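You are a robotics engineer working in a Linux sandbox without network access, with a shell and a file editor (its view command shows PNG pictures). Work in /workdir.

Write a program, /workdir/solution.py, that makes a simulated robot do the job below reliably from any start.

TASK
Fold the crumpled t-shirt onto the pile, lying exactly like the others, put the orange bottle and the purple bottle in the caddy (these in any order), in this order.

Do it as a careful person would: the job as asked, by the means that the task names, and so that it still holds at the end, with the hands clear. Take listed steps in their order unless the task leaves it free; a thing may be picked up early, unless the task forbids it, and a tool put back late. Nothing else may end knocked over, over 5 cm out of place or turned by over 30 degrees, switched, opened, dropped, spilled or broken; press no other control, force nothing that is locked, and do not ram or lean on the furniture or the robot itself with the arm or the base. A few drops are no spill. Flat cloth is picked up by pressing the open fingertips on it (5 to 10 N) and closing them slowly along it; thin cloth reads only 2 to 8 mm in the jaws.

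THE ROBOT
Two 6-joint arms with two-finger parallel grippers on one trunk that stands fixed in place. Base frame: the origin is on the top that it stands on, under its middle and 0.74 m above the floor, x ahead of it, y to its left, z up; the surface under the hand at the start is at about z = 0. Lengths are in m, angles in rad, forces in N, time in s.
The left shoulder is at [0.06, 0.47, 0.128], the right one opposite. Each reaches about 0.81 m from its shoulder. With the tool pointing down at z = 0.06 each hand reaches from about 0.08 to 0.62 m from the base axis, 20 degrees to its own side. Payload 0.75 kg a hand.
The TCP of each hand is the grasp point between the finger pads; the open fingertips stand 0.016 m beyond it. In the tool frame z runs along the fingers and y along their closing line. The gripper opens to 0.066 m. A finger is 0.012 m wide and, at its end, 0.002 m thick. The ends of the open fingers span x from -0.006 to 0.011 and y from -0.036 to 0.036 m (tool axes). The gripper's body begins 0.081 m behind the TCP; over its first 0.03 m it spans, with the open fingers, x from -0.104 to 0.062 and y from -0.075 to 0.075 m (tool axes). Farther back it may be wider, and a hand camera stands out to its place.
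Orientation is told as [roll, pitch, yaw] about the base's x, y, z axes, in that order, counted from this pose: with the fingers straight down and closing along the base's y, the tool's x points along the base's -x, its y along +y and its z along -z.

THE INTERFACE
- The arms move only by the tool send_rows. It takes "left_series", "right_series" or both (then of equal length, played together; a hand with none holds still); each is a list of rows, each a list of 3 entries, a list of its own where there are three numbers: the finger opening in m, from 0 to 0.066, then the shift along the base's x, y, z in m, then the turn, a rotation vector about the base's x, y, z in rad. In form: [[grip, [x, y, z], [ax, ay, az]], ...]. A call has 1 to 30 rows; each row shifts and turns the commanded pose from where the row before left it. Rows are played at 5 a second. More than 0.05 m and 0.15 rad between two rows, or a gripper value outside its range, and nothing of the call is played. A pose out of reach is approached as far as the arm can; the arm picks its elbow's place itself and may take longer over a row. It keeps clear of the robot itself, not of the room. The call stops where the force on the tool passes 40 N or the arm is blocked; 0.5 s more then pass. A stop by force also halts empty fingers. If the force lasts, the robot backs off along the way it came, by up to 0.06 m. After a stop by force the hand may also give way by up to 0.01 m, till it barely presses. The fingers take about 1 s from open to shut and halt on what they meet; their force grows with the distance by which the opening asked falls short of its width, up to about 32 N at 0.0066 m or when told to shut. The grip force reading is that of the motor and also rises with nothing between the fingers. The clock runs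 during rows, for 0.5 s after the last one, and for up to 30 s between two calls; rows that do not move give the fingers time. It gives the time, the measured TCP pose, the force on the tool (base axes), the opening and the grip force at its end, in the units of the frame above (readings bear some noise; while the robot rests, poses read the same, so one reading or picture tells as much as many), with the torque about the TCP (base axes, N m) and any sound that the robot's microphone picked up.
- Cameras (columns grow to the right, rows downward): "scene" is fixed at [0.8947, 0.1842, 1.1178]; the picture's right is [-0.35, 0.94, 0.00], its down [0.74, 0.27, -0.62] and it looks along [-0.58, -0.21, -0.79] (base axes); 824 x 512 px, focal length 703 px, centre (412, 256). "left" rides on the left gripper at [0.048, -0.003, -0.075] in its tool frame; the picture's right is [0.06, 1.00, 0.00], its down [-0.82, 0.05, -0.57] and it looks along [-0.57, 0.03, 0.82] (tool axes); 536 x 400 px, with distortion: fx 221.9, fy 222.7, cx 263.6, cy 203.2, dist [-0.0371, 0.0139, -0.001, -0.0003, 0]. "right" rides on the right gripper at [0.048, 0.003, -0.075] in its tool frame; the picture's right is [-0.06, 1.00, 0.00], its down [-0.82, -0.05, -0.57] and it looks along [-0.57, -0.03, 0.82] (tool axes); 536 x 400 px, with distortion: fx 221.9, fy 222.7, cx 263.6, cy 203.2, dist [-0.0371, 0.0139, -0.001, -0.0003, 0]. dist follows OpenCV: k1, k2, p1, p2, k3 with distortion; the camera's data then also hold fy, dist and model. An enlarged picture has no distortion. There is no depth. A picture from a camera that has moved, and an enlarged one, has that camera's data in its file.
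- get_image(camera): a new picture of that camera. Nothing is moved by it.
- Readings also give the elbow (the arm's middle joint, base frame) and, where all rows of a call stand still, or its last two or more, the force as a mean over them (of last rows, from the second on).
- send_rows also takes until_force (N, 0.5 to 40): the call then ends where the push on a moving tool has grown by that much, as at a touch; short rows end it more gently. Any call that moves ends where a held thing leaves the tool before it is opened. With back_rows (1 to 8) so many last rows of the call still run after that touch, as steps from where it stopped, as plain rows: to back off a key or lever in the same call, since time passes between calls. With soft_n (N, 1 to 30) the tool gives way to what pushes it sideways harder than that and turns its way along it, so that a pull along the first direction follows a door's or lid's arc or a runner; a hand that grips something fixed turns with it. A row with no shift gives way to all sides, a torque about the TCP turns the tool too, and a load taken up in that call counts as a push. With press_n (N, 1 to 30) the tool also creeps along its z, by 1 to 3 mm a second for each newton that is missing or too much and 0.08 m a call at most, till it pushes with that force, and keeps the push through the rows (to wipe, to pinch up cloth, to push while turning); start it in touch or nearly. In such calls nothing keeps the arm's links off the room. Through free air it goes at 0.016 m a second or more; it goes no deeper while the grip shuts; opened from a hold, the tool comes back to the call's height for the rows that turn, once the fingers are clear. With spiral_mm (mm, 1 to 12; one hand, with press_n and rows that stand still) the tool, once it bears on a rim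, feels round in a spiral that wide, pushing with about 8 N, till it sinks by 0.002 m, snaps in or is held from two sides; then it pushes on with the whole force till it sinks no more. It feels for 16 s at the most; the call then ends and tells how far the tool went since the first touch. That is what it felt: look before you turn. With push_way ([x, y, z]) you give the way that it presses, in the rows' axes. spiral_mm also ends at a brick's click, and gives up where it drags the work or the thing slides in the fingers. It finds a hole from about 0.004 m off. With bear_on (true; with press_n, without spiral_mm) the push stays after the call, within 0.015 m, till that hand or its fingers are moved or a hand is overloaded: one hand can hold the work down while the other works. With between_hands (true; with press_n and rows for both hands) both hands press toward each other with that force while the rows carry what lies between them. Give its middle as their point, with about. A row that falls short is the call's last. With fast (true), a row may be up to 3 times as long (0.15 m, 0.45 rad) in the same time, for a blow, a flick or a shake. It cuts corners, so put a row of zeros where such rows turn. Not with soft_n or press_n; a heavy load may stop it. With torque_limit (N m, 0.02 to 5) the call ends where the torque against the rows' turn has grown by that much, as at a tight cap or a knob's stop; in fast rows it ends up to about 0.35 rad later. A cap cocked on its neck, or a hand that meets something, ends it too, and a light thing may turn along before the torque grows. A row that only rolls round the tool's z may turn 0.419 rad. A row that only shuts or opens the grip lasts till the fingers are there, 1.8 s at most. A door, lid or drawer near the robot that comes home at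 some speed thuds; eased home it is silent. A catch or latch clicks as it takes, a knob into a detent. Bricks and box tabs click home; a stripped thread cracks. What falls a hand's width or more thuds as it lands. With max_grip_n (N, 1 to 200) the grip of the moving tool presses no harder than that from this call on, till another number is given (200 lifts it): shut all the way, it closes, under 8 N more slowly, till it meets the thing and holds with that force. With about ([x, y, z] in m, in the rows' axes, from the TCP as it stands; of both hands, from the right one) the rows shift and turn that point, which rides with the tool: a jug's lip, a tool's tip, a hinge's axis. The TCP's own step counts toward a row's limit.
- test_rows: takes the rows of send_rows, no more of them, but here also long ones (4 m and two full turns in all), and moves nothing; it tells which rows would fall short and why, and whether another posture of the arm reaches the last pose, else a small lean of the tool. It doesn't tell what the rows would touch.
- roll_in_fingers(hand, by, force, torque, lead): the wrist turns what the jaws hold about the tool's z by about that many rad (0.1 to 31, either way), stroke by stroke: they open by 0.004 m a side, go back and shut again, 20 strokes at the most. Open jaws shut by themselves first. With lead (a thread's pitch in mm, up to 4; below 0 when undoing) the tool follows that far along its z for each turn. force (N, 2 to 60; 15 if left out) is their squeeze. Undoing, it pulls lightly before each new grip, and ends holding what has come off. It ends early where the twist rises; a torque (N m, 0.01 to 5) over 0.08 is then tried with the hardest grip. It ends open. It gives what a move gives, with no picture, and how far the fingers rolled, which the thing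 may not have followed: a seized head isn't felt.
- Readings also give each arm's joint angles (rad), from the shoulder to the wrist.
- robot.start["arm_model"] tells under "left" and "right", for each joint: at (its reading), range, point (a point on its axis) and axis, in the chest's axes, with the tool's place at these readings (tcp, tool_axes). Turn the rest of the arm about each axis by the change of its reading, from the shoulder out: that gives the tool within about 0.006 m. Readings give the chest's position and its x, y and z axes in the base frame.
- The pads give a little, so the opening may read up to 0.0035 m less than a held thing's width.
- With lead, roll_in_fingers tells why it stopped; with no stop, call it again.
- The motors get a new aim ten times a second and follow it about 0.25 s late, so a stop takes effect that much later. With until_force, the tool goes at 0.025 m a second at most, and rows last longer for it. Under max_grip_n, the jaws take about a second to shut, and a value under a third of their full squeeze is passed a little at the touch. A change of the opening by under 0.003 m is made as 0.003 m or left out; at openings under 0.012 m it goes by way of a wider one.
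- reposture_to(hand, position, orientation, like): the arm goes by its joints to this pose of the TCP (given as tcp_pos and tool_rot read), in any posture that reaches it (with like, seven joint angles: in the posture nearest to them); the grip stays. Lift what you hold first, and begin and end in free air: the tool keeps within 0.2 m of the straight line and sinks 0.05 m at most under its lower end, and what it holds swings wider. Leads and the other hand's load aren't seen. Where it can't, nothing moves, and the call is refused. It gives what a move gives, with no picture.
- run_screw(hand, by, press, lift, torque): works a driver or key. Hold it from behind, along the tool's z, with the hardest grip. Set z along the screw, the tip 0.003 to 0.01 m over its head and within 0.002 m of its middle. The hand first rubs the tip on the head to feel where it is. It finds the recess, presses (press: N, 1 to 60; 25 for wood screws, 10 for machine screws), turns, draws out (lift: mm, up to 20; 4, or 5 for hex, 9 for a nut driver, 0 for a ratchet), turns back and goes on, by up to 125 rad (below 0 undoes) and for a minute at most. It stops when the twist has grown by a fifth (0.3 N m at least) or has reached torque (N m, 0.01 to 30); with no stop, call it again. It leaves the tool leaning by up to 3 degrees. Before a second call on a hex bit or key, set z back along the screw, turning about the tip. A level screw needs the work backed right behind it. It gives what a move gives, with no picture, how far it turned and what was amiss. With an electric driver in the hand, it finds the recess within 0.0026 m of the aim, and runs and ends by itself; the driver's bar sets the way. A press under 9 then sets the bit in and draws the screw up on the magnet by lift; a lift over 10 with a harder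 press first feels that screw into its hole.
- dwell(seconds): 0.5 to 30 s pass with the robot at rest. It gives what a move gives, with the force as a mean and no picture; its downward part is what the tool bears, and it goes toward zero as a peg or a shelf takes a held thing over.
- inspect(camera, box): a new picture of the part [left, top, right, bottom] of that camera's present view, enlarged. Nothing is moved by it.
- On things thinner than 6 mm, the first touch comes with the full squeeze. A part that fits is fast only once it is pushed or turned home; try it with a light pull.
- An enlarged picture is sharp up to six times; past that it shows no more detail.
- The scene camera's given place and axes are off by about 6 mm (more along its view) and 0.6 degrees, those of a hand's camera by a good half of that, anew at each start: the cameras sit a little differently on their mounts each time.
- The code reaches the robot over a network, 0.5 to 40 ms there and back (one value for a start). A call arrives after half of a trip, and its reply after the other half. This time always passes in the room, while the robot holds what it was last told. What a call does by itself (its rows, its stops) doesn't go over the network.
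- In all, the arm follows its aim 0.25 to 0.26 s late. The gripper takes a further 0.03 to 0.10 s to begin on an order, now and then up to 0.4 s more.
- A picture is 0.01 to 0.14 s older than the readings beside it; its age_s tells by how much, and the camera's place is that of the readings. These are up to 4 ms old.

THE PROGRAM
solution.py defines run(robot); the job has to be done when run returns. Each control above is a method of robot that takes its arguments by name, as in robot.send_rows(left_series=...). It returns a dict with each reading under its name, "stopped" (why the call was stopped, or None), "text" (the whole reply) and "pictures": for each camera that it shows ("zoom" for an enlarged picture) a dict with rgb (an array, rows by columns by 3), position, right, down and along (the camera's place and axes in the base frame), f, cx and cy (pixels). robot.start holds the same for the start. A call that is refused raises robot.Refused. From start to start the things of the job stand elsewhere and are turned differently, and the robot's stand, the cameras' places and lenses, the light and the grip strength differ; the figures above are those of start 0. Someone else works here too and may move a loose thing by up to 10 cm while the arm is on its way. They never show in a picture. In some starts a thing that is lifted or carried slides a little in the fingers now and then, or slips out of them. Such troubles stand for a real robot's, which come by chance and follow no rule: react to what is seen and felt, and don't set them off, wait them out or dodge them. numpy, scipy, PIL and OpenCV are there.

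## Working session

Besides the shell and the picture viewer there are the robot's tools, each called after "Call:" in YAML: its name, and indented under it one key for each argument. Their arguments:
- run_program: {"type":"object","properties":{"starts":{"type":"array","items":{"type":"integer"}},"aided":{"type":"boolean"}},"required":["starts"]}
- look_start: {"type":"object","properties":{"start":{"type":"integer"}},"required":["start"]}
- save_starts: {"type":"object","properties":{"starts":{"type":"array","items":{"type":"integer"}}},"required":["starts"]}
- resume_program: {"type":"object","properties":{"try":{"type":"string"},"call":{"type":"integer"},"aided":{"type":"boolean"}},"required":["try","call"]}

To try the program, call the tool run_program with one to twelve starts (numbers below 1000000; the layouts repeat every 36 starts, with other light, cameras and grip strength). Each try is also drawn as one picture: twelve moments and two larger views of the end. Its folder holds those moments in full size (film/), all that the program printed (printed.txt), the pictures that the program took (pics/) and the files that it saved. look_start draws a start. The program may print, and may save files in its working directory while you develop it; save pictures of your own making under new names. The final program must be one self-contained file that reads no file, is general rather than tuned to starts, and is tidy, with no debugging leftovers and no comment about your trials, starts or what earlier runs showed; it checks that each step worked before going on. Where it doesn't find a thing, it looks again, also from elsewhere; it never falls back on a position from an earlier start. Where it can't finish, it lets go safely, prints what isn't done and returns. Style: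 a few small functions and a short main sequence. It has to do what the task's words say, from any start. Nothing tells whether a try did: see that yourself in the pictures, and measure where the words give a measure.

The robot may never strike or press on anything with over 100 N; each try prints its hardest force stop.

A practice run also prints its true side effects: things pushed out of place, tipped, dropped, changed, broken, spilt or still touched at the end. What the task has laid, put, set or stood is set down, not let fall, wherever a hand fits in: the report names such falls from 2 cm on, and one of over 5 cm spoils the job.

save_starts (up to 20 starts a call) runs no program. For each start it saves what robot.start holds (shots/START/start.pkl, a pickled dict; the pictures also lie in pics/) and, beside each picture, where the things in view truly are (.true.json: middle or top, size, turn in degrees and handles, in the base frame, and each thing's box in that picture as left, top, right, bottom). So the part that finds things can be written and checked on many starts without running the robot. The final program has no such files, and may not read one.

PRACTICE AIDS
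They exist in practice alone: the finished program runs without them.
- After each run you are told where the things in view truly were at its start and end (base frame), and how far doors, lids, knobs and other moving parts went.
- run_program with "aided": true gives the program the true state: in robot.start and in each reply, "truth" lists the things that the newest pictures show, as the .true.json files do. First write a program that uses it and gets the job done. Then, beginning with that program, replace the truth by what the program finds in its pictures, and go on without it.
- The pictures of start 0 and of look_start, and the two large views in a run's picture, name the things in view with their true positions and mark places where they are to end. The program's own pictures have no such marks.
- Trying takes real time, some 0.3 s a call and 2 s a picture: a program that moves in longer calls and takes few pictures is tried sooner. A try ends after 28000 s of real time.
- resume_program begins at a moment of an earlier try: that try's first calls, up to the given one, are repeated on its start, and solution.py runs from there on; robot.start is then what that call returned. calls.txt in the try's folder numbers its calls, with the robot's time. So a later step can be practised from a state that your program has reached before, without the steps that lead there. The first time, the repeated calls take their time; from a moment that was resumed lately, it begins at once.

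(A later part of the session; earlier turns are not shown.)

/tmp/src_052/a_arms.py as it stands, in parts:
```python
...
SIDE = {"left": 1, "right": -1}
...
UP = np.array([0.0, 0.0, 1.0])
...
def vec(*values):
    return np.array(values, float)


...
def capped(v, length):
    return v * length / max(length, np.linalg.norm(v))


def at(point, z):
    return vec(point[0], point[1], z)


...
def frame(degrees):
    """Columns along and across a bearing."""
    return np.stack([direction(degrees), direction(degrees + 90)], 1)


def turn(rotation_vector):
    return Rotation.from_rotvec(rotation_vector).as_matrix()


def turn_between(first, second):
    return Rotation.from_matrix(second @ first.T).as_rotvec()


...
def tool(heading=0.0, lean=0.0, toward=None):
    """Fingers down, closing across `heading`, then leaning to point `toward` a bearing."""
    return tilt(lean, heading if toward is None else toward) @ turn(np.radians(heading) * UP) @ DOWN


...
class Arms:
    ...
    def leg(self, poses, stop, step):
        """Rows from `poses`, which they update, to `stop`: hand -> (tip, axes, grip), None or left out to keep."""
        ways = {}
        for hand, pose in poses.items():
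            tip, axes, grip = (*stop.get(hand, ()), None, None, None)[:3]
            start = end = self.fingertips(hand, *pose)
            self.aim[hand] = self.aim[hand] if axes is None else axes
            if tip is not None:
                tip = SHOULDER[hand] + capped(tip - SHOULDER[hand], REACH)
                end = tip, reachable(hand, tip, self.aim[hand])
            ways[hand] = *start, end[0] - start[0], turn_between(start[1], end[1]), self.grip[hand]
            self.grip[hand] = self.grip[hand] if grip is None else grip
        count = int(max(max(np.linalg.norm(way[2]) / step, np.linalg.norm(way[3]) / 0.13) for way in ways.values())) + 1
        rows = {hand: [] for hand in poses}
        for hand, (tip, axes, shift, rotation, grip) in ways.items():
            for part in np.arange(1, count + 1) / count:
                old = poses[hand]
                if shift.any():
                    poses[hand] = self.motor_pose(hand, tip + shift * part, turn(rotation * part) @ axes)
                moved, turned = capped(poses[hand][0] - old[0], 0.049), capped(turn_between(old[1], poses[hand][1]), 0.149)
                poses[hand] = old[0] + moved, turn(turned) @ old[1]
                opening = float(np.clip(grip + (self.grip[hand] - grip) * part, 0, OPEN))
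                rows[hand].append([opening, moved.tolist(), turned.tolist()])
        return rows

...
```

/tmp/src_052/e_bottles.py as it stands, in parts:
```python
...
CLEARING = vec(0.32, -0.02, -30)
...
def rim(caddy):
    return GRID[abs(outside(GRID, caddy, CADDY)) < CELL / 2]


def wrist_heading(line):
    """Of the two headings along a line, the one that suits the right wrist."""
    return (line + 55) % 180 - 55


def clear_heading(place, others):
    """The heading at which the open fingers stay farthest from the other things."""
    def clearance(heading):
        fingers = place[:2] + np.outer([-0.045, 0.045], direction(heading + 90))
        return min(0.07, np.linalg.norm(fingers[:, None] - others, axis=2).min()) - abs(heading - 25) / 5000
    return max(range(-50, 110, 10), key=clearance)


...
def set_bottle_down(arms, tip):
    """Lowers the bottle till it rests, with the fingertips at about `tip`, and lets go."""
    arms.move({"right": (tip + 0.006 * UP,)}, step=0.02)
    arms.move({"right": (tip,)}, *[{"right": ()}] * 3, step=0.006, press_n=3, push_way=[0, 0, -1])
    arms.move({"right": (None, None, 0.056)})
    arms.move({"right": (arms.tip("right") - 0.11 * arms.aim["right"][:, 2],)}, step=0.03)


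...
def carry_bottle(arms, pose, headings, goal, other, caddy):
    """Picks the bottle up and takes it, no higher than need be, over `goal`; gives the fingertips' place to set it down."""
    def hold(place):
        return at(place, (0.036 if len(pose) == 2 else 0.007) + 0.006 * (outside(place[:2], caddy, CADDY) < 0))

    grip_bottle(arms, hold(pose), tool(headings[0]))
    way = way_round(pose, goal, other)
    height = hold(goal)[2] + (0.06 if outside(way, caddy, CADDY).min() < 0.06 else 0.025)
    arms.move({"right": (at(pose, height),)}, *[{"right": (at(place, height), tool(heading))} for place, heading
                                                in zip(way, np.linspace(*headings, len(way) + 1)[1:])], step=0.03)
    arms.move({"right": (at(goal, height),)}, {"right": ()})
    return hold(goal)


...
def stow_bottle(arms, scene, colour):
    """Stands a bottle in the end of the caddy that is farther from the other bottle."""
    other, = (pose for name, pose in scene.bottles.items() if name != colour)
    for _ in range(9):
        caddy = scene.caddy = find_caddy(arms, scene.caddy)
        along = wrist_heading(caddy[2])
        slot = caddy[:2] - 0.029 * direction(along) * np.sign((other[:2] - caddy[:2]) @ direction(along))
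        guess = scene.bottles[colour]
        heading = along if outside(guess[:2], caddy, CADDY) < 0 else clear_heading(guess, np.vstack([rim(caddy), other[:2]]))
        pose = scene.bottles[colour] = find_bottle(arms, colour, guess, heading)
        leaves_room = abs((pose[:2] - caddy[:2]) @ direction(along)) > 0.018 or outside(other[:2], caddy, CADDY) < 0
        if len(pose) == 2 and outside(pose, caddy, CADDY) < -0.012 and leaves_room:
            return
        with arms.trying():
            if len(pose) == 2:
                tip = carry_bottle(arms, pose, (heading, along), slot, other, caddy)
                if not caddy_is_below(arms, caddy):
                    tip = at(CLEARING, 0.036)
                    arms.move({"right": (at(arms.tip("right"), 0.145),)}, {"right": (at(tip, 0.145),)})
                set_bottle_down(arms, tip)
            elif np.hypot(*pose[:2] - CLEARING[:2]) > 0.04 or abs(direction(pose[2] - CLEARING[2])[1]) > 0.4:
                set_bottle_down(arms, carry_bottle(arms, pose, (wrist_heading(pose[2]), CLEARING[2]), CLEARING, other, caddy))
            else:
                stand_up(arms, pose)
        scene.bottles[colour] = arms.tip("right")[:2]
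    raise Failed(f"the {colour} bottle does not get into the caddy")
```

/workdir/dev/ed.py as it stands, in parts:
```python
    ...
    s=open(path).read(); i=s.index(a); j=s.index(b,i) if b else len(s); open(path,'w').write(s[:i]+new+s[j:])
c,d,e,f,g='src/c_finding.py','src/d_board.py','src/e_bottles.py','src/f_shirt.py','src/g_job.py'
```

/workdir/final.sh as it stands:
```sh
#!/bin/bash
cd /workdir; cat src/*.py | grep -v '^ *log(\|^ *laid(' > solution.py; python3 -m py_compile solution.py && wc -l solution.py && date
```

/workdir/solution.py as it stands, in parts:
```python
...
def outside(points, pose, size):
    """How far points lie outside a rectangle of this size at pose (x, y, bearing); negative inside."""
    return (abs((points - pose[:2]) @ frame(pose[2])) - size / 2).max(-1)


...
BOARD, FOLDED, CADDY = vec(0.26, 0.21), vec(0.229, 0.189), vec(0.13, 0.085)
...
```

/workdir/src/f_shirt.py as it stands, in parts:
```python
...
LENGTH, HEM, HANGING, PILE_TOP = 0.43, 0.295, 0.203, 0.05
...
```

```bash
cd /workdir && sed -n 830,1160p solution.py
```

```text
LENGTH, HEM, HANGING, PILE_TOP = 0.43, 0.295, 0.203, 0.05
# A flap of the shirt: how far below the collar and how far inside its edge it is gripped, how far out it may stay,
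# the width it is folded to, and the height at which it is let go.
Flap = namedtuple("Flap", "level inset allowed width z")
SLEEVE, FLANK = Flap(0.125, 0.012, 0.125, 0.227, 0.03), Flap(0.372, 0.002, 0.11, 0.2, 0.022)
# The way down onto the pile: the slope of the hanging shirt, and how much farther than taut the hands are.
LAYING = [(90, -0.005), (80, -0.024), (58, -0.042), (31, -0.04), (12, -0.028), (4.5, -0.018)]
PAUSE = dict.fromkeys(SIDE, ())


def holding(arms, hands=SIDE):
    if any(arms.width(hand) < EMPTY for hand in hands):
        raise Failed("the cloth is not in the fingers")


def pinch(arms, grips, opening, z=0.003, tries=3):
    """Presses the open fingertips on the cloth and closes them along it; grips: hand -> (place, axes)."""
    def stop(height):
        return {hand: (at(place, z + height), axes @ turn(twist * UP), opening) for hand, (place, axes) in grips.items()}

    for twist, force, height in ((0, 7, 0.14), (0.3, 8, 0.05), (-0.3, 9, 0.05))[:tries]:
        still = dict.fromkeys(grips, ())
        arms.move(stop(height), stop(0.05), stop(0.012))
        arms.move(stop(0.001), step=0.008)
        arms.move(still, still, still, dict.fromkeys(grips, (None, None, 0)), press_n=force, push_way=[0, 0, -1])
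        arms.aim.update({hand: axes for hand, (_, axes) in grips.items()})
        grips = {hand: grips[hand] for hand in grips if arms.width(hand) < EMPTY}
        if not grips:
            return
        arms.rise(grips, z + 0.04)
    raise Failed("the cloth can't be pinched up")


def unroll(arms, ends, toward):
    """Lets go at `ends`: the leading finger lifts away and the other strokes the pinched edge out flat."""
    ahead = at(direction(toward), 0)
    axes = {hand: tilt(22, toward) @ arms.aim[hand] for hand in ends}

    def stop(along, rise):
        return {hand: (ends[hand] + ahead * (0.02 + along) + UP * (0.011 + rise), axes[hand], 0.06) for hand in ends}

    arms.move({hand: (ends[hand],) for hand in ends}, dict.fromkeys(ends, (None, None, 0.016)))
    arms.move(stop(0, 0), stop(0.03, 0.003), step=0.01)
    arms.move(stop(0.04, 0.1))


def carry_over(arms, ends, rises, path):
    """Carries what the hands hold to `ends` along a path of (part of the way, part of each hand's rise)."""
    starts = {hand: arms.tip(hand) for hand in ends}
    arms.move(*[{hand: (starts[hand] + (ends[hand] - starts[hand]) * part + UP * rises[hand] * up,) for hand in ends}
                for part, up in path], step=0.025)
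    holding(arms, ends)


def abreast(lane, half, *places):
    """Stops for both hands, `half` to either side of y = lane, at these (x, z)."""
    return [{hand: (vec(x, lane + side * half, z),) for hand, side in SIDE.items()} for x, z in places]


def spread_by_cuffs(arms, heap, lane):
    """Lifts the heap by its two farthest tips, the cuffs, and draws the body out flat, hem to the robot."""
    edge = shirt_outline(arms, heap, [0.19])
    spans = np.linalg.norm(edge[:, None] - edge, axis=2)
    right, left = sorted(edge[list(np.unravel_index(spans.argmax(), spans.shape))], key=lambda tip: tip[1])
    angle = bearing(left - right)
    left, right = left + frame(angle) @ vec(-0.026, 0.022), right + frame(angle) @ vec(0.019, 0.006)
    headings = {"left": angle - 180, "right": bearing(right - SHOULDER["right"][:2])}
    pinch(arms, {"left": (left, tool(headings["left"])), "right": (right, tool(headings["right"]))}, 0.032)

    def stop(part, half, z):
        middle = (left + right) / 2 * (1 - part) + vec(0.24, lane) * part
        return {hand: (at(middle + side * half * direction(angle + (90 - angle) * part), z),
                       tool(headings[hand] + (90 - angle) * part)) for hand, side in SIDE.items()}

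    arms.move(stop(0, 0.11, 0.07), stop(0.5, 0.175, 0.2), stop(1, 0.21, 0.34), stop(1, 0.22, 0.38), step=0.035)
    holding(arms)
    arms.move(*abreast(lane, 0.21, (0.08, 0.33)), PAUSE, step=0.03)
    arms.move(*abreast(lane, 0.21, (0.12, 0.27), (0.22, 0.18), (0.35, 0.07), (0.44, 0.015)), step=0.025)
    holding(arms)
    arms.move(dict.fromkeys(SIDE, (None, None, 0.036)))


def hem_corners(edge):
    hem = edge[edge[:, 0] < edge[:, 0].min() + 0.07]
    return {hand: hem[(hem @ direction(135 * side)).argmax()] for hand, side in SIDE.items()}


def overhangs(edge, brink):
    """Whether the shoulders hang over the table's end."""
    over = edge[edge[:, 0] > brink + 0.004, 1]
    return len(over) > 0 and np.ptp(over) > 0.15


def collar_of(edge, brink):
    """The middle between the collar's two tips, which bound the outline unless they hang over the table's end."""
    if overhangs(edge, brink):
        over = edge[edge[:, 0] > brink + 0.004, 1]
        return vec(np.percentile(edge[:, 0], 5) + LENGTH, (over.min() + over.max()) / 2)
    hull = cv2.convexHull(edge.astype(np.float32))[:, 0]
    sides = np.roll(hull, -1, 0) - hull
    facing = unit(sides)[:, 1] - (np.hypot(*sides.T) < 0.06)
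    return (hull + sides / 2)[facing.argmax()]


def hang_by_hem(arms, corners, lane):
    """Lifts the shirt by the corners of its hem and lays it down at full length."""
    if not 0.24 < np.hypot(*corners["left"] - corners["right"]) < 0.34:
        raise Failed("the hem does not lie open")
    pinch(arms, {hand: (corners[hand] + vec(0.013, -0.006 * side), tool()) for hand, side in SIDE.items()}, 0.04)
    x, half = arms.tip("left")[0], HEM / 2 - 0.01
    arms.move(*abreast(lane, half, (x + 0.02, 0.08), (x + 0.11, 0.22), (0.39, 0.33), (0.46, 0.44)), step=0.04)
    holding(arms)
    arms.move(*abreast(lane, half, (0.56, 0.44), (0.615, 0.39)), PAUSE, PAUSE, PAUSE,
              *abreast(lane, half, (0.54, 0.3), (0.41, 0.18), (0.28, 0.07), (0.2, 0.03), (0.115, 0.02)), step=0.03)
    holding(arms)
    arms.move(*abreast(lane, half, (0.11, 0.008)), dict.fromkeys(SIDE, (None, None, 0.04)))


def lay_face_down(arms, lane, brink):
    """Hangs the shirt by its hem till it lies straight and at full length; gives its outline."""
    for attempt in range(6):
        edge = shirt_outline(arms, vec(0.31, lane))
        corners, collar = hem_corners(edge), collar_of(edge, brink)
        side = min(np.hypot(*collar - corner) for corner in corners.values())
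        hem = np.hypot(*corners["left"] - corners["right"])
        if max(np.hypot(LENGTH, HEM / 2) - side, HEM - hem) < 0.01 + 0.005 * attempt and edge[:, 0].min() < 0.12:
            return edge
        with arms.trying():
            hang_by_hem(arms, corners, lane)
    raise Failed("the shirt does not lie flat")


def fold_in(arms, edge, collar, axes, which, flaps):
    """Folds in those of the flaps (hand -> flap) that stand out on one side; tells whether there were any."""
    along, across = ((edge - collar) @ axes).T * [[-1], [SIDE[which]]]
    grips, ends, rises = {}, {}, {}
    for hand, flap in flaps.items():
        level = min(flap.level, np.percentile(along, 97) - 0.04)
        out = across[abs(along - level) < 0.008].max() - flap.inset
        if out + flap.inset > flap.allowed:
            grip, end = (collar + axes @ vec(-level, SIDE[which] * y) for y in (out, flap.width - out))
            grips[hand], ends[hand] = (grip, tool(bearing(axes[:, 0]))), at(end, flap.z)
            rises[hand] = 0.7 * (out - flap.width / 2)
    if grips:
        for hand in SIDE.keys() - grips.keys():
            arms.rest(hand)
        arc = np.radians([25, 50, 75, 90, 90, 110, 135, 160, 180])
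        with arms.trying():
            pinch(arms, grips, 0.036, tries=1)
            carry_over(arms, ends, rises, zip((1 - np.cos(arc)) / 2, np.sin(arc)))
            unroll(arms, ends, bearing(-SIDE[which] * axes[:, 1]))
    return bool(grips)


def fold_side(arms, edge, collar, which, brink):
    """Folds one side in with both hands, and what then stands out with the nearer one; gives outline and collar."""
    other, = SIDE.keys() - {which}
    foot = hem_corners(edge)[which] - vec(0, SIDE[which] * HEM / 2)
    for flaps in [{which: SLEEVE, other: FLANK}] + 2 * [{which: FLANK}, {which: SLEEVE}]:
        if fold_in(arms, edge, collar, frame(bearing(collar - foot)), which, flaps):
            edge = shirt_outline(arms, vec(0.31, collar[1]))
            collar = collar if overhangs(edge, brink) else collar_of(edge, brink)
    if ((edge - collar) @ direction(bearing(collar - foot) + 90 * SIDE[which])).max() > HEM / 2 - 0.01:
        raise Failed(f"the shirt's {which} side does not stay folded in")
    return edge, collar


def slide_right(arms, edge, collar, limit, brink):
    """Slides the shirt's folded right side up to y = limit, so that the right hand reaches its left side."""
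    side = {hand: vec(x, edge[abs(edge[:, 0] - x) < 0.02, 1].min()) for hand, x in (("left", 0.17), ("right", 0.41))}
    above = [{hand: (vec(x, y + 0.028, z), tool(), 0.02) for hand, (x, y) in side.items()} for z in (0.14, 0.06, 0.025, 0.012)]
    with arms.trying():
        arms.move(*above[:-1])
        arms.move(above[-1], PAUSE, PAUSE, step=0.008, press_n=4)
        arms.move({hand: (arms.tip(hand) + (0, limit - y, 0),) for hand, (_, y) in side.items()}, step=0.01, press_n=4)
    slid = shirt_outline(arms, vec(0.31, limit + 0.11))
    return slid, collar + (0, slid[:, 1].max() - edge[:, 1].max()) if overhangs(slid, brink) else collar_of(slid, brink)


def end_corners(edge, inset):
    """Two places just inside the shirt's near end, `inset` from its sides, and half the distance between them."""
    x, y = edge.T
    end = y[x < np.percentile(x, 5) + 0.035]
    half = max(np.ptp(end) / 2 - inset, 0.064)
    across = {hand: (end.max() + end.min()) / 2 + side * half for hand, side in SIDE.items()}
    return {hand: vec(x[abs(y - across[hand]) < 0.012].min() + 0.012, across[hand]) for hand in SIDE}, half


def halve(arms, edge, collar):
    """Folds the hem over onto the shoulders; gives the outline of the folded shirt."""
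    for _ in range(3):
        corners, half = end_corners(edge, 0.016)
        grips = {hand: np.maximum(corner, (0.11, -1)) for hand, corner in corners.items()}
        chest = edge[abs(edge[:, 0] - collar[0] + 0.1) < 0.03, 1]
        goal = vec(collar[0] - 0.032, (chest.min() + chest.max()) / 2)
        axes = frame(bearing(goal - sum(corners.values()) / 2))
        with arms.trying():
            pinch(arms, {hand: (grips[hand], tool(-90 * side, 25)) for hand, side in SIDE.items()}, 0.04, 0.007)
            ends = {hand: at(goal + axes @ vec(corners[hand][0] - grips[hand][0], side * half), 0.03)
                    for hand, side in SIDE.items()}
            carry_over(arms, ends, dict.fromkeys(SIDE, 0.125), [(0.38, 1), (0.55, 1), (1, 0)])
            arms.move({hand: (ends[hand] - 0.004 * UP,) for hand in SIDE}, dict.fromkeys(SIDE, (None, None, 0.04)))
        edge = shirt_outline(arms, vec(0.36, collar[1]), z=0.012)
        if collar[0] - np.percentile(edge[:, 0], 10) < LENGTH / 2 + 0.04:
            return edge
    raise Failed("the shirt does not stay folded in half")


def lift_by_fold(arms, edge):
    """Lifts the folded shirt by the corners of its fold; gives half the distance between the hands."""
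    grips, half = end_corners(edge, 0.02)
    pinch(arms, {hand: (grips[hand], tool(-90 * side, 24)) for hand, side in SIDE.items()}, 0.045, 0.009)
    arms.move(*[{hand: (at(grips[hand] + vec(ahead, 0), z),) for hand in SIDE}
                for ahead, z in ((0.025, 0.07), (0.07, 0.16), (0.12, 0.23), (0.13, PILE_TOP + 0.27))], step=0.03)
    holding(arms)
    return half


def lay_on_pile(arms, half, pile):
    """Lays the shirt, which hangs by its fold, on the pile, collar first, so that it comes to lie face up."""
    def stop(slope, spare):
        along, up = (HANGING + spare) * direction(slope) + (-0.106, 0.012)
        return {hand: (at(pile[:2] + frame(pile[2]) @ vec(along, side * half), PILE_TOP + up), tool(pile[2] - 90 * side, 24))
                for hand, side in SIDE.items()}

    arms.move(stop(90, 0.035), PAUSE, PAUSE, step=0.03)
    holding(arms)
    arms.move(*[stop(*place) for place in LAYING], step=0.022)
    holding(arms)
    unroll(arms, {hand: place for hand, (place, _) in stop(*LAYING[-1]).items()}, pile[2])


def pat_flat(arms, pile):
    """Pats the laid shirt all over with the left hand's open fingertips."""
    stops = []
    for side in (1, -1):
        for along, across in zip(np.linspace(-0.055, 0.095, 7)[::side], 4 * (0.056, 0.032)):
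            place = pile[:2] + frame(pile[2]) @ vec(along, side * across)
            above, below = ({"left": (at(place, PILE_TOP + up), tool(pile[2]), 0.048)} for up in (0.06, 0.008))
            stops += [above, below, {"left": ()}, above]
    arms.move({"left": (stops[0]["left"][0] + 0.06 * UP, tool(pile[2]))})
    arms.move(*stops, step=0.03)


# ---------------------------------------------------------------- the job

class Scene:
    """Where the things are; `lane` is the y of the line along which the shirt is folded."""

    def __init__(self, arms):
        cameras = survey(arms)
        self.heap, pile = shirts_in(arms, cameras)
        self.board = vec(*pile, 0)
        self.room = bare_table(arms, cameras)
        self.brink = table_end(self.room)
        self.caddy = fit_caddy(arms, cameras)
        if self.caddy is None:
            self.caddy = find_caddy(arms, None)
        self.bottles = {colour: spot_bottle(arms, cameras, colour) for colour in COLOURS}
        for colour in COLOURS:
            if self.bottles[colour] is None:
                self.bottles[colour] = find_bottle(arms, colour, None, 0)
        x, y = rim(self.caddy).T
        self.lane = max(0.03, (y + np.where(x < 0.32, 0.175, 0.21)).max())


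def fold_shirt(arms, scene):
    """Folds the crumpled shirt on the table; gives its outline."""
    for colour in sorted(COLOURS, key=lambda colour: scene.bottles[colour][1]):
        if scene.bottles[colour][1] > scene.lane - 0.33:
            park_bottle(arms, scene, colour, scene.lane - 0.33)
    for _ in range(3):
        with arms.trying():
            spread_by_cuffs(arms, scene.heap, max(scene.lane, rim(scene.caddy)[:, 1].max() + 0.22))
            break
    edge = lay_face_down(arms, scene.lane, scene.brink)
    edge, collar = fold_side(arms, edge, collar_of(edge, scene.brink), "right", scene.brink)
    edge, collar = slide_right(arms, edge, collar, max(scene.lane - 0.157, -0.105), scene.brink)
    edge, collar = fold_side(arms, edge, collar, "left", scene.brink)
    return halve(arms, edge, collar)


def stack(arms, scene, edge):
    """Fetches the pile, lays the folded shirt on it, and checks that its edges and print lie like those under it."""
    cameras = fetch_pile(arms, scene, edge)
    model, model_print = top_shirt(arms, cameras, scene.board, PILE_TOP - 0.005)
    pile = scene.board + (*frame(scene.board[2]) @ bounds(model, scene.board).mean(0), 0)
    half = lift_by_fold(arms, edge)
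    lay_on_pile(arms, half, pile)
    arms.rest("right")
    with arms.trying():
        pat_flat(arms, pile)
    scene.board, cameras = find_board(arms, scene.board)
    edge, its_print = top_shirt(arms, cameras, scene.board, PILE_TOP + 0.025)
    if abs(bounds(edge, pile) - bounds(model, pile)).max() > 0.03 or np.hypot(*its_print - model_print) > 0.045:
        raise Failed("it does not lie like the others")


def shirt_onto_pile(arms, scene):
    """Folds the shirt and lays it on the pile, which is slid within reach of both hands for that, and back."""
    edge = fold_shirt(arms, scene)
    arms.rest("right")
    scene.board = home = find_board(arms, scene.board)[0]
    do(arms, "laying the shirt neatly on the pile", stack, scene, edge)
    arms.rest("right")
    do(arms, "sliding the pile back", return_pile, scene, home)


def do(arms, what, step, *arguments):
    """Runs one part of the job; where it can't be finished, lets go and says so."""
    try:
        return step(arms, *arguments)
    except (Failed, ValueError, IndexError, arms.robot.Refused) as trouble:
        print(f"Not done: {what}: {trouble}")
        arms.let_go()


def run(robot):
    arms = Arms(robot)
    scene = do(arms, "finding the things, and so the whole job", Scene)
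    if scene:
        do(arms, "folding the shirt onto the pile", shirt_onto_pile, scene)
        do(arms, "taking the left hand away", Arms.rest, "left")
        for colour in sorted(COLOURS, key=lambda colour: np.hypot(*scene.bottles[colour][:2] - scene.caddy[:2])):
            do(arms, f"putting the {colour} bottle in the caddy", stow_bottle, scene, colour)
        do(arms, "taking the right hand away", Arms.rest, "right")
```

```bash
cd /workdir && cp solution.py /tmp/sol_before_wrap.py && cat > /tmp/wrap.py <<'EOF'
def sub(path, old, new):
    s = open(path).read()
    assert s.count(old) == 1, (path, old, s.count(old))
    open(path, 'w').write(s.replace(old, new))
a, e, f = 'src/a_arms.py', 'src/e_bottles.py', 'src/f_shirt.py'
sub(a, """                moved, turned = capped(poses[hand][0] - old[0], 0.049), capped(turn_between(old[1], poses[hand][1]), 0.149)
""", """                moved = capped(poses[hand][0] - old[0], 0.049)
                turned = capped(turn_between(old[1], poses[hand][1]), 0.149)
""")
sub(e, '''"""Picks the bottle up and takes it, no higher than need be, over `goal`; gives the fingertips' place to set it down."""''',
       '''"""Picks the bottle up and takes it low over `goal`; gives the fingertips' place to set it down."""''')
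sub(e, """        guess = scene.bottles[colour]
        heading = along if outside(guess[:2], caddy, CADDY) < 0 else clear_heading(guess, np.vstack([rim(caddy), other[:2]]))
""", """        guess, obstacles = scene.bottles[colour], np.vstack([rim(caddy), other[:2]])
        heading = along if outside(guess[:2], caddy, CADDY) < 0 else clear_heading(guess, obstacles)
""")
sub(e, """                set_bottle_down(arms, carry_bottle(arms, pose, (wrist_heading(pose[2]), CLEARING[2]), CLEARING, other, caddy))
""", """                headings = wrist_heading(pose[2]), CLEARING[2]
                set_bottle_down(arms, carry_bottle(arms, pose, headings, CLEARING, other, caddy))
""")
sub(f, """        return {hand: (at(place, z + height), axes @ turn(twist * UP), opening) for hand, (place, axes) in grips.items()}
""", """        return {hand: (at(place, z + height), axes @ turn(twist * UP), opening)
                for hand, (place, axes) in grips.items()}
""")
sub(f, """    above = [{hand: (vec(x, y + 0.028, z), tool(), 0.02) for hand, (x, y) in side.items()} for z in (0.14, 0.06, 0.025, 0.012)]
""", """    above = [{hand: (vec(x, y + 0.028, z), tool(), 0.02) for hand, (x, y) in side.items()}
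             for z in (0.14, 0.06, 0.025, 0.012)]
""")
sub(f, """        return {hand: (at(pile[:2] + frame(pile[2]) @ vec(along, side * half), PILE_TOP + up), tool(pile[2] - 90 * side, 24))
                for hand, side in SIDE.items()}
""", """        return {hand: (at(pile[:2] + frame(pile[2]) @ vec(along, side * half), PILE_TOP + up),
                       tool(pile[2] - 90 * side, 24)) for hand, side in SIDE.items()}
""")
EOF
python3 /tmp/wrap.py && ./final.sh && awk 'length>120{print FILENAME": "FNR": "length}' solution.py; diff /tmp/sol_before_wrap.py solution.py; grep -n 'truth\|open(\|pickle\|import' solution.py; cp solution.py /tmp/final_v1.py; cp -r src /tmp/src_final_v1
```

```text
1159 solution.py
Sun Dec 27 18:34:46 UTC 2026
164c164,165
<                 moved, turned = capped(poses[hand][0] - old[0], 0.049), capped(turn_between(old[1], poses[hand][1]), 0.149)
---
>                 moved = capped(poses[hand][0] - old[0], 0.049)
>                 turned = capped(turn_between(old[1], poses[hand][1]), 0.149)
744c745
<     """Picks the bottle up and takes it, no higher than need be, over `goal`; gives the fingertips' place to set it down."""
---
>     """Picks the bottle up and takes it low over `goal`; gives the fingertips' place to set it down."""
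807,808c808,809
<         guess = scene.bottles[colour]
<         heading = along if outside(guess[:2], caddy, CADDY) < 0 else clear_heading(guess, np.vstack([rim(caddy), other[:2]]))
---
>         guess, obstacles = scene.bottles[colour], np.vstack([rim(caddy), other[:2]])
>         heading = along if outside(guess[:2], caddy, CADDY) < 0 else clear_heading(guess, obstacles)
821c822,823
<                 set_bottle_down(arms, carry_bottle(arms, pose, (wrist_heading(pose[2]), CLEARING[2]), CLEARING, other, caddy))
---
>                 headings = wrist_heading(pose[2]), CLEARING[2]
>                 set_bottle_down(arms, carry_bottle(arms, pose, headings, CLEARING, other, caddy))
848c850,851
<         return {hand: (at(place, z + height), axes @ turn(twist * UP), opening) for hand, (place, axes) in grips.items()}
---
>         return {hand: (at(place, z + height), axes @ turn(twist * UP), opening)
>                 for hand, (place, axes) in grips.items()}
1000c1003,1004
<     above = [{hand: (vec(x, y + 0.028, z), tool(), 0.02) for hand, (x, y) in side.items()} for z in (0.14, 0.06, 0.025, 0.012)]
---
>     above = [{hand: (vec(x, y + 0.028, z), tool(), 0.02) for hand, (x, y) in side.items()}
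>              for z in (0.14, 0.06, 0.025, 0.012)]
1052,1053c1056,1057
<         return {hand: (at(pile[:2] + frame(pile[2]) @ vec(along, side * half), PILE_TOP + up), tool(pile[2] - 90 * side, 24))
<                 for hand, side in SIDE.items()}
---
>         return {hand: (at(pile[:2] + frame(pile[2]) @ vec(along, side * half), PILE_TOP + up),
>                        tool(pile[2] - 90 * side, 24)) for hand, side in SIDE.items()}
5:from collections import namedtuple
6:from contextlib import contextmanager, suppress
8:import cv2
9:import numpy as np
10:from scipy.ndimage import binary_fill_holes
11:from scipy.optimize import least_squares
12:from scipy.spatial.transform import Rotation
```

Call:
run_program:
  starts: [287,285,252,283,277,281,269,266,253,258,262,274]
  aided: false

```text
start 287: the program ran to its end; ended at 351 s after 223 calls; force stops 0; side effects: none; picture: runs/062_start287/film.png
truly, at the start (base frame, m): painting t-shirt middle [0.272, 0.078, 0.032], its own corners (two of the hem, then the upper outer ends) [[0.346, 0.049, 0.001], [0.276, 0.072, 0.001], [0.267, 0.189, 0.001], [0.29, -0.015, 0.001]], the middle of its top edge [0.204, 0.133, 0.005], 21% lying open; orange bottle middle [0.442, -0.201, 0.044], turned 10.0 degrees; paint caddy top [0.246, -0.19, 0.004], turned 72.0 degrees; purple bottle middle [0.364, -0.306, 0.044], turned 168.0 degrees; caddy middle [0.246, -0.19, 0.02], turned 72.0 degrees
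truly, at the end (base frame, m): painting t-shirt middle [0.37, 0.552, 0.061], its own corners (two of the hem, then the upper outer ends) [[0.291, 0.517, 0.055], [0.299, 0.594, 0.052], [0.325, 0.527, 0.062], [0.319, 0.506, 0.059]], the middle of its top edge [0.251, 0.602, 0.051], 30% lying open; orange bottle middle [0.237, -0.214, 0.048], turned 62.0 degrees; paint caddy top [0.246, -0.19, 0.004], turned 72.0 degrees; purple bottle middle [0.254, -0.162, 0.048], turned -140.0 degrees; folded t-shirt middle [0.341, 0.563, 0.039], turned 76.0 degrees; caddy middle [0.246, -0.19, 0.02], turned 72.0 degrees; folded t-shirt middle [0.334, 0.568, 0.018], turned 73.0 degrees; shirt board middle [0.336, 0.562, 0.004], turned 74.0 degrees

start 285: the program ran to its end; ended at 333 s after 240 calls; force stops 0; side effects: none; picture: runs/062_start285/film.png
truly, at the start (base frame, m): painting t-shirt middle [0.276, 0.149, 0.032], its own corners (two of the hem, then the upper outer ends) [[0.35, 0.119, 0.001], [0.28, 0.143, 0.001], [0.273, 0.26, 0.001], [0.293, 0.056, 0.001]], the middle of its top edge [0.209, 0.205, 0.005], 21% lying open; orange bottle middle [0.411, -0.157, 0.044], turned 93.0 degrees; paint caddy top [0.259, -0.178, 0.004], turned 111.0 degrees; purple bottle middle [0.379, -0.256, 0.044], turned 118.0 degrees; caddy middle [0.259, -0.178, 0.02], turned 111.0 degrees
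truly, at the end (base frame, m): painting t-shirt middle [0.291, 0.032, 0.009], its own corners (two of the hem, then the upper outer ends) [[0.074, 0.019, 0.012], [0.087, 0.005, 0.02], [0.347, 0.052, 0.016], [0.409, -0.025, 0.025]], the middle of its top edge [0.486, 0.037, 0.002], 49% lying open; orange bottle middle [0.267, -0.202, 0.048], turned -176.0 degrees; paint caddy top [0.259, -0.178, 0.004], turned 111.0 degrees; purple bottle middle [0.246, -0.149, 0.048], turned -100.0 degrees; folded t-shirt middle [0.334, 0.519, 0.039], turned 96.0 degrees; folded t-shirt middle [0.324, 0.512, 0.018], turned 95.0 degrees; caddy middle [0.259, -0.178, 0.02], turned 111.0 degrees; shirt board middle [0.33, 0.516, 0.004], turned 96.0 degrees
Looking again: the cloth can't be pinched up
Looking again: a move was cut short (stopped in row 2 (right hand): the held thing left the tool; the commanded pose is now the measured one)
Looking again: a move was cut short (stopped in row 2 (right hand): the held thing left the tool; the commanded pose is now the measured one)
Looking again: a move was cut short (stopped in row 2 (right hand): the held thing left the tool; the commanded pose is now the measured one)
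Not done: folding the shirt onto the pile: the shirt does not stay folded in half

start 252: the program ran to its end; ended at 347 s after 221 calls; force stops 0; side effects: none; picture: runs/062_start252/film.png
truly, at the start (base frame, m): painting t-shirt middle [0.289, 0.098, 0.032], its own corners (two of the hem, then the upper outer ends) [[0.367, 0.081, 0.001], [0.295, 0.093, 0.001], [0.267, 0.207, 0.001], [0.322, 0.009, 0.001]], the middle of its top edge [0.213, 0.142, 0.005], 21% lying open; orange bottle middle [0.415, -0.183, 0.044], turned 152.0 degrees; paint caddy top [0.241, -0.174, 0.004], turned 84.0 degrees; purple bottle middle [0.416, -0.314, 0.044], turned -143.0 degrees; caddy middle [0.241, -0.174, 0.02], turned 84.0 degrees
truly, at the end (base frame, m): painting t-shirt middle [0.386, 0.552, 0.062], its own corners (two of the hem, then the upper outer ends) [[0.335, 0.503, 0.056], [0.342, 0.637, 0.053], [0.354, 0.523, 0.053], [0.369, 0.525, 0.069]], the middle of its top edge [0.258, 0.577, 0.051], 32% lying open; orange bottle middle [0.245, -0.144, 0.048], turned -143.0 degrees; paint caddy top [0.242, -0.174, 0.004], turned 84.0 degrees; purple bottle middle [0.239, -0.203, 0.048], turned -79.0 degrees; folded t-shirt middle [0.363, 0.559, 0.039], turned 86.0 degrees; caddy middle [0.242, -0.174, 0.02], turned 84.0 degrees; folded t-shirt middle [0.354, 0.563, 0.018], turned 84.0 degrees; shirt board middle [0.358, 0.557, 0.004], turned 85.0 degrees

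start 283: the program ran to its end; ended at 353 s after 223 calls; force stops 0; side effects: none; picture: runs/062_start283/film.png
truly, at the start (base frame, m): painting t-shirt middle [0.299, 0.202, 0.032], its own corners (two of the hem, then the upper outer ends) [[0.375, 0.177, 0.001], [0.304, 0.197, 0.001], [0.29, 0.313, 0.001], [0.322, 0.11, 0.001]], the middle of its top edge [0.229, 0.255, 0.005], 21% lying open; orange bottle middle [0.412, -0.141, 0.044], turned -180.0 degrees; paint caddy top [0.279, -0.194, 0.004], turned -103.0 degrees; purple bottle middle [0.432, -0.292, 0.044], turned 49.0 degrees; caddy middle [0.279, -0.194, 0.02], turned -103.0 degrees
truly, at the end (base frame, m): painting t-shirt middle [0.383, 0.537, 0.063], its own corners (two of the hem, then the upper outer ends) [[0.304, 0.502, 0.054], [0.322, 0.63, 0.052], [0.337, 0.523, 0.056], [0.349, 0.488, 0.067]], the middle of its top edge [0.27, 0.597, 0.051], 31% lying open; orange bottle middle [0.283, -0.163, 0.048], turned -122.0 degrees; paint caddy top [0.279, -0.194, 0.004], turned -103.0 degrees; purple bottle middle [0.274, -0.219, 0.048], turned 107.0 degrees; folded t-shirt middle [0.365, 0.548, 0.039], turned 68.0 degrees; caddy middle [0.279, -0.194, 0.02], turned -103.0 degrees; folded t-shirt middle [0.359, 0.548, 0.018], turned 65.0 degrees; shirt board middle [0.36, 0.548, 0.004], turned 66.0 degrees

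start 277: the program ran to its end; ended at 374 s after 240 calls; force stops 0; side effects: none; picture: runs/062_start277/film.png
truly, at the start (base frame, m): painting t-shirt middle [0.14, 0.128, 0.032], its own corners (two of the hem, then the upper outer ends) [[0.212, 0.161, 0.001], [0.147, 0.128, 0.001], [0.058, 0.203, 0.001], [0.219, 0.076, 0.001]], the middle of its top edge [0.053, 0.119, 0.005], 20% lying open; orange bottle middle [0.336, -0.13, 0.044], turned -177.0 degrees; paint caddy top [0.132, -0.25, 0.004], turned 97.0 degrees; purple bottle middle [0.28, -0.255, 0.044], turned 136.0 degrees; caddy middle [0.132, -0.25, 0.02], turned 97.0 degrees
truly, at the end (base frame, m): painting t-shirt middle [0.342, 0.541, 0.061], its own corners (two of the hem, then the upper outer ends) [[0.263, 0.482, 0.057], [0.26, 0.607, 0.051], [0.278, 0.592, 0.064], [0.303, 0.548, 0.058]], the middle of its top edge [0.227, 0.548, 0.051], 30% lying open; orange bottle middle [0.136, -0.276, 0.048], turned -100.0 degrees; purple bottle middle [0.13, -0.218, 0.048], turned -148.0 degrees; folded t-shirt middle [0.315, 0.541, 0.039], turned 89.0 degrees; folded t-shirt middle [0.307, 0.544, 0.018], turned 87.0 degrees; shirt board middle [0.31, 0.539, 0.004], turned 87.0 degrees; caddy middle [0.132, -0.25, 0.02], turned 97.0 degrees

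start 281: the program ran to its end; ended at 404 s after 254 calls; force stops 0; side effects: none; picture: runs/062_start281/film.png
truly, at the start (base frame, m): painting t-shirt middle [0.237, 0.206, 0.032], its own corners (two of the hem, then the upper outer ends) [[0.312, 0.235, 0.001], [0.245, 0.205, 0.001], [0.159, 0.285, 0.001], [0.314, 0.15, 0.001]], the middle of its top edge [0.15, 0.202, 0.005], 21% lying open; orange bottle middle [0.407, -0.131, 0.044], turned 167.0 degrees; paint caddy top [0.223, -0.268, 0.004], turned 37.0 degrees; purple bottle middle [0.384, -0.272, 0.044], turned 92.0 degrees; caddy middle [0.223, -0.268, 0.02], turned 37.0 degrees
truly, at the end (base frame, m): painting t-shirt middle [0.351, 0.551, 0.061], its own corners (two of the hem, then the upper outer ends) [[0.273, 0.501, 0.051], [0.287, 0.624, 0.055], [0.307, 0.611, 0.059], [0.301, 0.583, 0.066]], the middle of its top edge [0.225, 0.559, 0.051], 29% lying open; orange bottle middle [0.2, -0.284, 0.048], turned -171.0 degrees; paint caddy top [0.223, -0.268, 0.004], turned 37.0 degrees; purple bottle middle [0.247, -0.252, 0.048], turned 109.0 degrees; caddy middle [0.223, -0.268, 0.02], turned 37.0 degrees; folded t-shirt middle [0.315, 0.553, 0.039], turned 88.0 degrees; folded t-shirt middle [0.306, 0.556, 0.018], turned 86.0 degrees; shirt board middle [0.309, 0.551, 0.004], turned 86.0 degrees
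Looking again: a move was cut short (stopped in row 5 (right hand): the held thing left the tool; the commanded pose is now the measured one)

start 269: the program ran to its end; ended at 363 s after 237 calls; force stops 0; side effects: none; picture: runs/062_start269/film.png
truly, at the start (base frame, m): painting t-shirt middle [0.232, 0.045, 0.032], its own corners (two of the hem, then the upper outer ends) [[0.308, 0.021, 0.001], [0.237, 0.04, 0.001], [0.221, 0.156, 0.001], [0.257, -0.046, 0.001]], the middle of its top edge [0.161, 0.096, 0.005], 21% lying open; orange bottle middle [0.369, -0.221, 0.044], turned 26.0 degrees; paint caddy top [0.236, -0.239, 0.004], turned 76.0 degrees; purple bottle middle [0.33, -0.324, 0.044], turned -83.0 degrees; folded t-shirt middle [0.335, 0.479, 0.039], turned 108.0 degrees; folded t-shirt middle [0.328, 0.472, 0.018], turned 106.0 degrees; shirt board middle [0.333, 0.475, 0.004], turned 107.0 degrees; caddy middle [0.236, -0.239, 0.02], turned 76.0 degrees
truly, at the end (base frame, m): painting t-shirt middle [0.375, 0.495, 0.062], its own corners (two of the hem, then the upper outer ends) [[0.309, 0.425, 0.055], [0.28, 0.522, 0.052], [0.342, 0.478, 0.06], [0.332, 0.472, 0.062]], the middle of its top edge [0.252, 0.493, 0.051], 28% lying open; orange bottle middle [0.23, -0.264, 0.048], turned 102.0 degrees; paint caddy top [0.236, -0.239, 0.004], turned 76.0 degrees; purple bottle middle [0.243, -0.208, 0.048], turned 2.0 degrees; folded t-shirt middle [0.34, 0.487, 0.039], turned 97.0 degrees; folded t-shirt middle [0.33, 0.48, 0.018], turned 96.0 degrees; caddy middle [0.236, -0.239, 0.02], turned 76.0 degrees; shirt board middle [0.335, 0.484, 0.004], turned 96.0 degrees
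Not done: laying the shirt neatly on the pile: it does not lie like the others

start 266: the program ran to its end; ended at 170 s after 138 calls; force stops 0; side effects: none; picture: runs/062_start266/film.png
truly, at the start (base frame, m): painting t-shirt middle [0.217, 0.073, 0.032], its own corners (two of the hem, then the upper outer ends) [[0.288, 0.11, 0.001], [0.225, 0.073, 0.001], [0.131, 0.144, 0.001], [0.299, 0.026, 0.001]], the middle of its top edge [0.131, 0.059, 0.005], 21% lying open; orange bottle middle [0.362, -0.279, 0.044], turned 124.0 degrees; paint caddy top [0.208, -0.322, 0.004], turned 75.0 degrees; purple bottle middle [0.314, -0.393, 0.044], turned 63.0 degrees; folded t-shirt middle [0.335, 0.422, 0.039], turned 72.0 degrees; folded t-shirt middle [0.328, 0.423, 0.018], turned 70.0 degrees; shirt board middle [0.33, 0.421, 0.004], turned 71.0 degrees; caddy middle [0.208, -0.322, 0.02], turned 75.0 degrees
truly, at the end (base frame, m): painting t-shirt middle [0.228, 0.222, 0.035], its own corners (two of the hem, then the upper outer ends) [[0.267, 0.128, 0.002], [0.298, 0.232, 0.019], [0.238, 0.271, 0.047], [0.19, 0.281, 0.001]], the middle of its top edge [0.283, 0.163, 0.018], 16% lying open; orange bottle middle [0.215, -0.292, 0.048], turned 179.0 degrees; paint caddy top [0.208, -0.322, 0.004], turned 75.0 degrees; purple bottle middle [0.2, -0.351, 0.048], turned 148.0 degrees; folded t-shirt middle [0.335, 0.422, 0.039], turned 72.0 degrees; folded t-shirt middle [0.328, 0.423, 0.018], turned 70.0 degrees; caddy middle [0.208, -0.322, 0.02], turned 75.0 degrees; shirt board middle [0.33, 0.421, 0.004], turned 71.0 degrees
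Looking again: the cloth is not in the fingers
Looking again: the shirt is not to be seen
Looking again: the shirt is not to be seen
Not done: folding the shirt onto the pile: the shirt is not to be seen

start 253: the program ran to its end; ended at 351 s after 220 calls; force stops 0; side effects: none; picture: runs/062_start253/film.png
truly, at the start (base frame, m): painting t-shirt middle [0.272, 0.044, 0.032], its own corners (two of the hem, then the upper outer ends) [[0.349, 0.064, 0.001], [0.279, 0.042, 0.001], [0.205, 0.133, 0.001], [0.341, -0.021, 0.001]], the middle of its top edge [0.185, 0.051, 0.005], 20% lying open; orange bottle middle [0.444, -0.199, 0.044], turned 108.0 degrees; paint caddy top [0.286, -0.271, 0.004], turned -86.0 degrees; purple bottle middle [0.389, -0.338, 0.044], turned -79.0 degrees; folded t-shirt middle [0.35, 0.497, 0.039], turned 80.0 degrees; folded t-shirt middle [0.342, 0.503, 0.018], turned 79.0 degrees; caddy middle [0.286, -0.271, 0.02], turned -86.0 degrees; shirt board middle [0.345, 0.495, 0.004], turned 79.0 degrees
truly, at the end (base frame, m): painting t-shirt middle [0.37, 0.495, 0.061], its own corners (two of the hem, then the upper outer ends) [[0.301, 0.45, 0.052], [0.299, 0.57, 0.052], [0.33, 0.482, 0.055], [0.331, 0.462, 0.061]], the middle of its top edge [0.246, 0.53, 0.051], 30% lying open; orange bottle middle [0.285, -0.295, 0.048], turned 178.0 degrees; paint caddy top [0.286, -0.271, 0.004], turned -86.0 degrees; purple bottle middle [0.281, -0.235, 0.048], turned 28.0 degrees; folded t-shirt middle [0.351, 0.504, 0.039], turned 80.0 degrees; caddy middle [0.286, -0.271, 0.02], turned -86.0 degrees; folded t-shirt middle [0.344, 0.511, 0.018], turned 77.0 degrees; shirt board middle [0.347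, 0.503, 0.004], turned 78.0 degrees

start 258: the program ran to its end; ended at 353 s after 222 calls; force stops 0; side effects: none; picture: runs/062_start258/film.png
truly, at the start (base frame, m): painting t-shirt middle [0.239, 0.181, 0.032], its own corners (two of the hem, then the upper outer ends) [[0.318, 0.181, 0.001], [0.245, 0.177, 0.001], [0.195, 0.283, 0.001], [0.29, 0.101, 0.001]], the middle of its top edge [0.156, 0.208, 0.005], 21% lying open; orange bottle middle [0.361, -0.21, 0.044], turned -163.0 degrees; paint caddy top [0.229, -0.238, 0.004], turned 97.0 degrees; purple bottle middle [0.353, -0.302, 0.044], turned -3.0 degrees; caddy middle [0.229, -0.238, 0.02], turned 97.0 degrees
truly, at the end (base frame, m): painting t-shirt middle [0.393, 0.539, 0.062], its own corners (two of the hem, then the upper outer ends) [[0.317, 0.512, 0.051], [0.319, 0.595, 0.056], [0.327, 0.542, 0.051], [0.356, 0.488, 0.071]], the middle of its top edge [0.28, 0.591, 0.051], 30% lying open; orange bottle middle [0.231, -0.263, 0.048], turned -108.0 degrees; paint caddy top [0.229, -0.238, 0.004], turned 97.0 degrees; purple bottle middle [0.225, -0.209, 0.048], turned 83.0 degrees; caddy middle [0.229, -0.238, 0.02], turned 97.0 degrees; folded t-shirt middle [0.376, 0.544, 0.018], turned 75.0 degrees; shirt board middle [0.379, 0.538, 0.004], turned 76.0 degrees

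start 262: the program ran to its end; ended at 412 s after 251 calls; force stops 0; side effects: none; picture: runs/062_start262/film.png
truly, at the start (base frame, m): painting t-shirt middle [0.348, 0.175, 0.032], its own corners (two of the hem, then the upper outer ends) [[0.419, 0.212, 0.001], [0.356, 0.175, 0.001], [0.262, 0.246, 0.001], [0.43, 0.128, 0.001]], the middle of its top edge [0.262, 0.162, 0.005], 21% lying open; orange bottle middle [0.442, -0.206, 0.044], turned 46.0 degrees; paint caddy top [0.269, -0.187, 0.004], turned 123.0 degrees; purple bottle middle [0.426, -0.299, 0.044], turned -87.0 degrees; caddy middle [0.269, -0.187, 0.02], turned 123.0 degrees
truly, at the end (base frame, m): painting t-shirt middle [0.36, 0.532, 0.061], its own corners (two of the hem, then the upper outer ends) [[0.303, 0.495, 0.052], [0.293, 0.57, 0.054], [0.316, 0.515, 0.054], [0.295, 0.537, 0.063]], the middle of its top edge [0.234, 0.531, 0.051], 31% lying open; orange bottle middle [0.251, -0.162, 0.048], turned 139.0 degrees; paint caddy top [0.269, -0.187, 0.004], turned 123.0 degrees; purple bottle middle [0.28, -0.209, 0.048], turned 16.0 degrees; folded t-shirt middle [0.348, 0.525, 0.039], turned 95.0 degrees; caddy middle [0.269, -0.187, 0.02], turned 123.0 degrees; folded t-shirt middle [0.337, 0.521, 0.018], turned 93.0 degrees; shirt board middle [0.343, 0.522, 0.004], turned 94.0 degrees
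Looking again: the cloth can't be pinched up

start 274: the program ran to its end; ended at 390 s after 253 calls; force stops 0; side effects: none; picture: runs/062_start274/film.png
truly, at the start (base frame, m): painting t-shirt middle [0.35, 0.122, 0.032], its own corners (two of the hem, then the upper outer ends) [[0.428, 0.105, 0.001], [0.355, 0.117, 0.001], [0.328, 0.231, 0.001], [0.383, 0.033, 0.001]], the middle of its top edge [0.274, 0.166, 0.005], 21% lying open; orange bottle middle [0.408, -0.17, 0.044], turned 96.0 degrees; paint caddy top [0.25, -0.266, 0.004], turned 79.0 degrees; purple bottle middle [0.372, -0.309, 0.044], turned 160.0 degrees; caddy middle [0.25, -0.266, 0.02], turned 79.0 degrees
truly, at the end (base frame, m): painting t-shirt middle [0.366, 0.536, 0.061], its own corners (two of the hem, then the upper outer ends) [[0.298, 0.487, 0.053], [0.294, 0.555, 0.054], [0.322, 0.536, 0.064], [0.338, 0.534, 0.06]], the middle of its top edge [0.247, 0.512, 0.051], 30% lying open; orange bottle middle [0.242, -0.291, 0.048], turned 157.0 degrees; paint caddy top [0.25, -0.266, 0.004], turned 79.0 degrees; purple bottle middle [0.252, -0.233, 0.048], turned -129.0 degrees; folded t-shirt middle [0.334, 0.533, 0.039], turned 98.0 degrees; caddy middle [0.25, -0.266, 0.02], turned 79.0 degrees; folded t-shirt middle [0.324, 0.527, 0.018], turned 97.0 degrees; shirt board middle [0.329, 0.531, 0.004], turned 97.0 degrees
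Looking again: the cloth can't be pinched up
```

```bash
cd /workdir && ls runs/062_start285 runs/062_start285/pics | head -100; cat dev/mont.py; cat dev/rep.sh
```

```text
runs/062_start285:
calls.txt
film
film.png
pics
printed.txt
solution.py

runs/062_start285/pics:
000_left.json
000_left.png
000_right.json
000_right.png
000_scene.json
000_scene.png
002_left.json
002_left.png
003_right.json
003_right.png
005_left.json
005_left.png
006_right.json
006_right.png
009_left.json
009_left.png
010_right.json
010_right.png
012_left.json
012_left.png
013_right.json
013_right.png
015_left.json
015_left.png
016_right.json
016_right.png
019_left.json
019_left.png
020_right.json
020_right.png
022_left.json
022_left.png
023_right.json
023_right.png
026_left.json
026_left.png
027_right.json
027_right.png
030_right.json
030_right.png
032_right.json
032_right.png
046_right.json
046_right.png
048_right.json
048_right.png
051_left.json
051_left.png
052_right.json
052_right.png
065_left.json
065_left.png
066_right.json
066_right.png
068_left.json
068_left.png
069_right.json
069_right.png
083_left.json
083_left.png
084_right.json
084_right.png
086_left.json
086_left.png
087_right.json
087_right.png
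100_left.json
100_left.png
101_right.json
101_right.png
103_left.json
103_left.png
104_right.json
104_right.png
112_left.json
112_left.png
113_right.json
113_right.png
115_left.json
115_left.png
116_right.json
116_right.png
128_left.json
128_left.png
129_right.json
129_right.png
131_left.json
131_left.png
132_right.json
132_right.png
145_left.json
import sys, cv2, numpy as np
def mont(ims,out,cols=3,w=536,labels=None):
    t=[]
    for i,im in enumerate(ims):
        lab=labels[i] if labels else ''
        if isinstance(im,str): lab=lab or '/'.join(im.split('/')[1:2]+im.split('/')[-1:]); im=cv2.imread(im)
        im=cv2.resize(im,(w,int(round(im.shape[0]*w/im.shape[1]))),interpolation=cv2.INTER_AREA)
        cv2.putText(im,lab,(4,im.shape[0]-6),0,0.45,(0,0,255),1); t.append(im)
    rows=[]
    for k in range(0,len(t),cols):
        r=t[k:k+cols]; h=max(i.shape[0] for i in r)
        r=[np.pad(i,((0,h-i.shape[0]),(0,0),(0,0))) for i in r]+[np.zeros((h,w,3),np.uint8)]*(cols-len(r))
        rows.append(np.hstack(r))
    cv2.imwrite(out,np.vstack(rows))
if __name__=='__main__':
    mont(sys.argv[3:],'/workdir/view/m.png',int(sys.argv[1]),int(sys.argv[2]))
#!/bin/bash
cd /workdir; for d in runs/$1_start*; do echo "$d $(grep -o "'lane': np.float64([0-9.]\{5\}" $d/log.txt | tail -c 6)"; grep '^> l\|^> true' $d/log.txt | sed "s/array//g; s/'path': \[(90, -0.005), //; s/, (31.*\]} {/ {/; s/  */ /g" | cut -c1-200; done
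```

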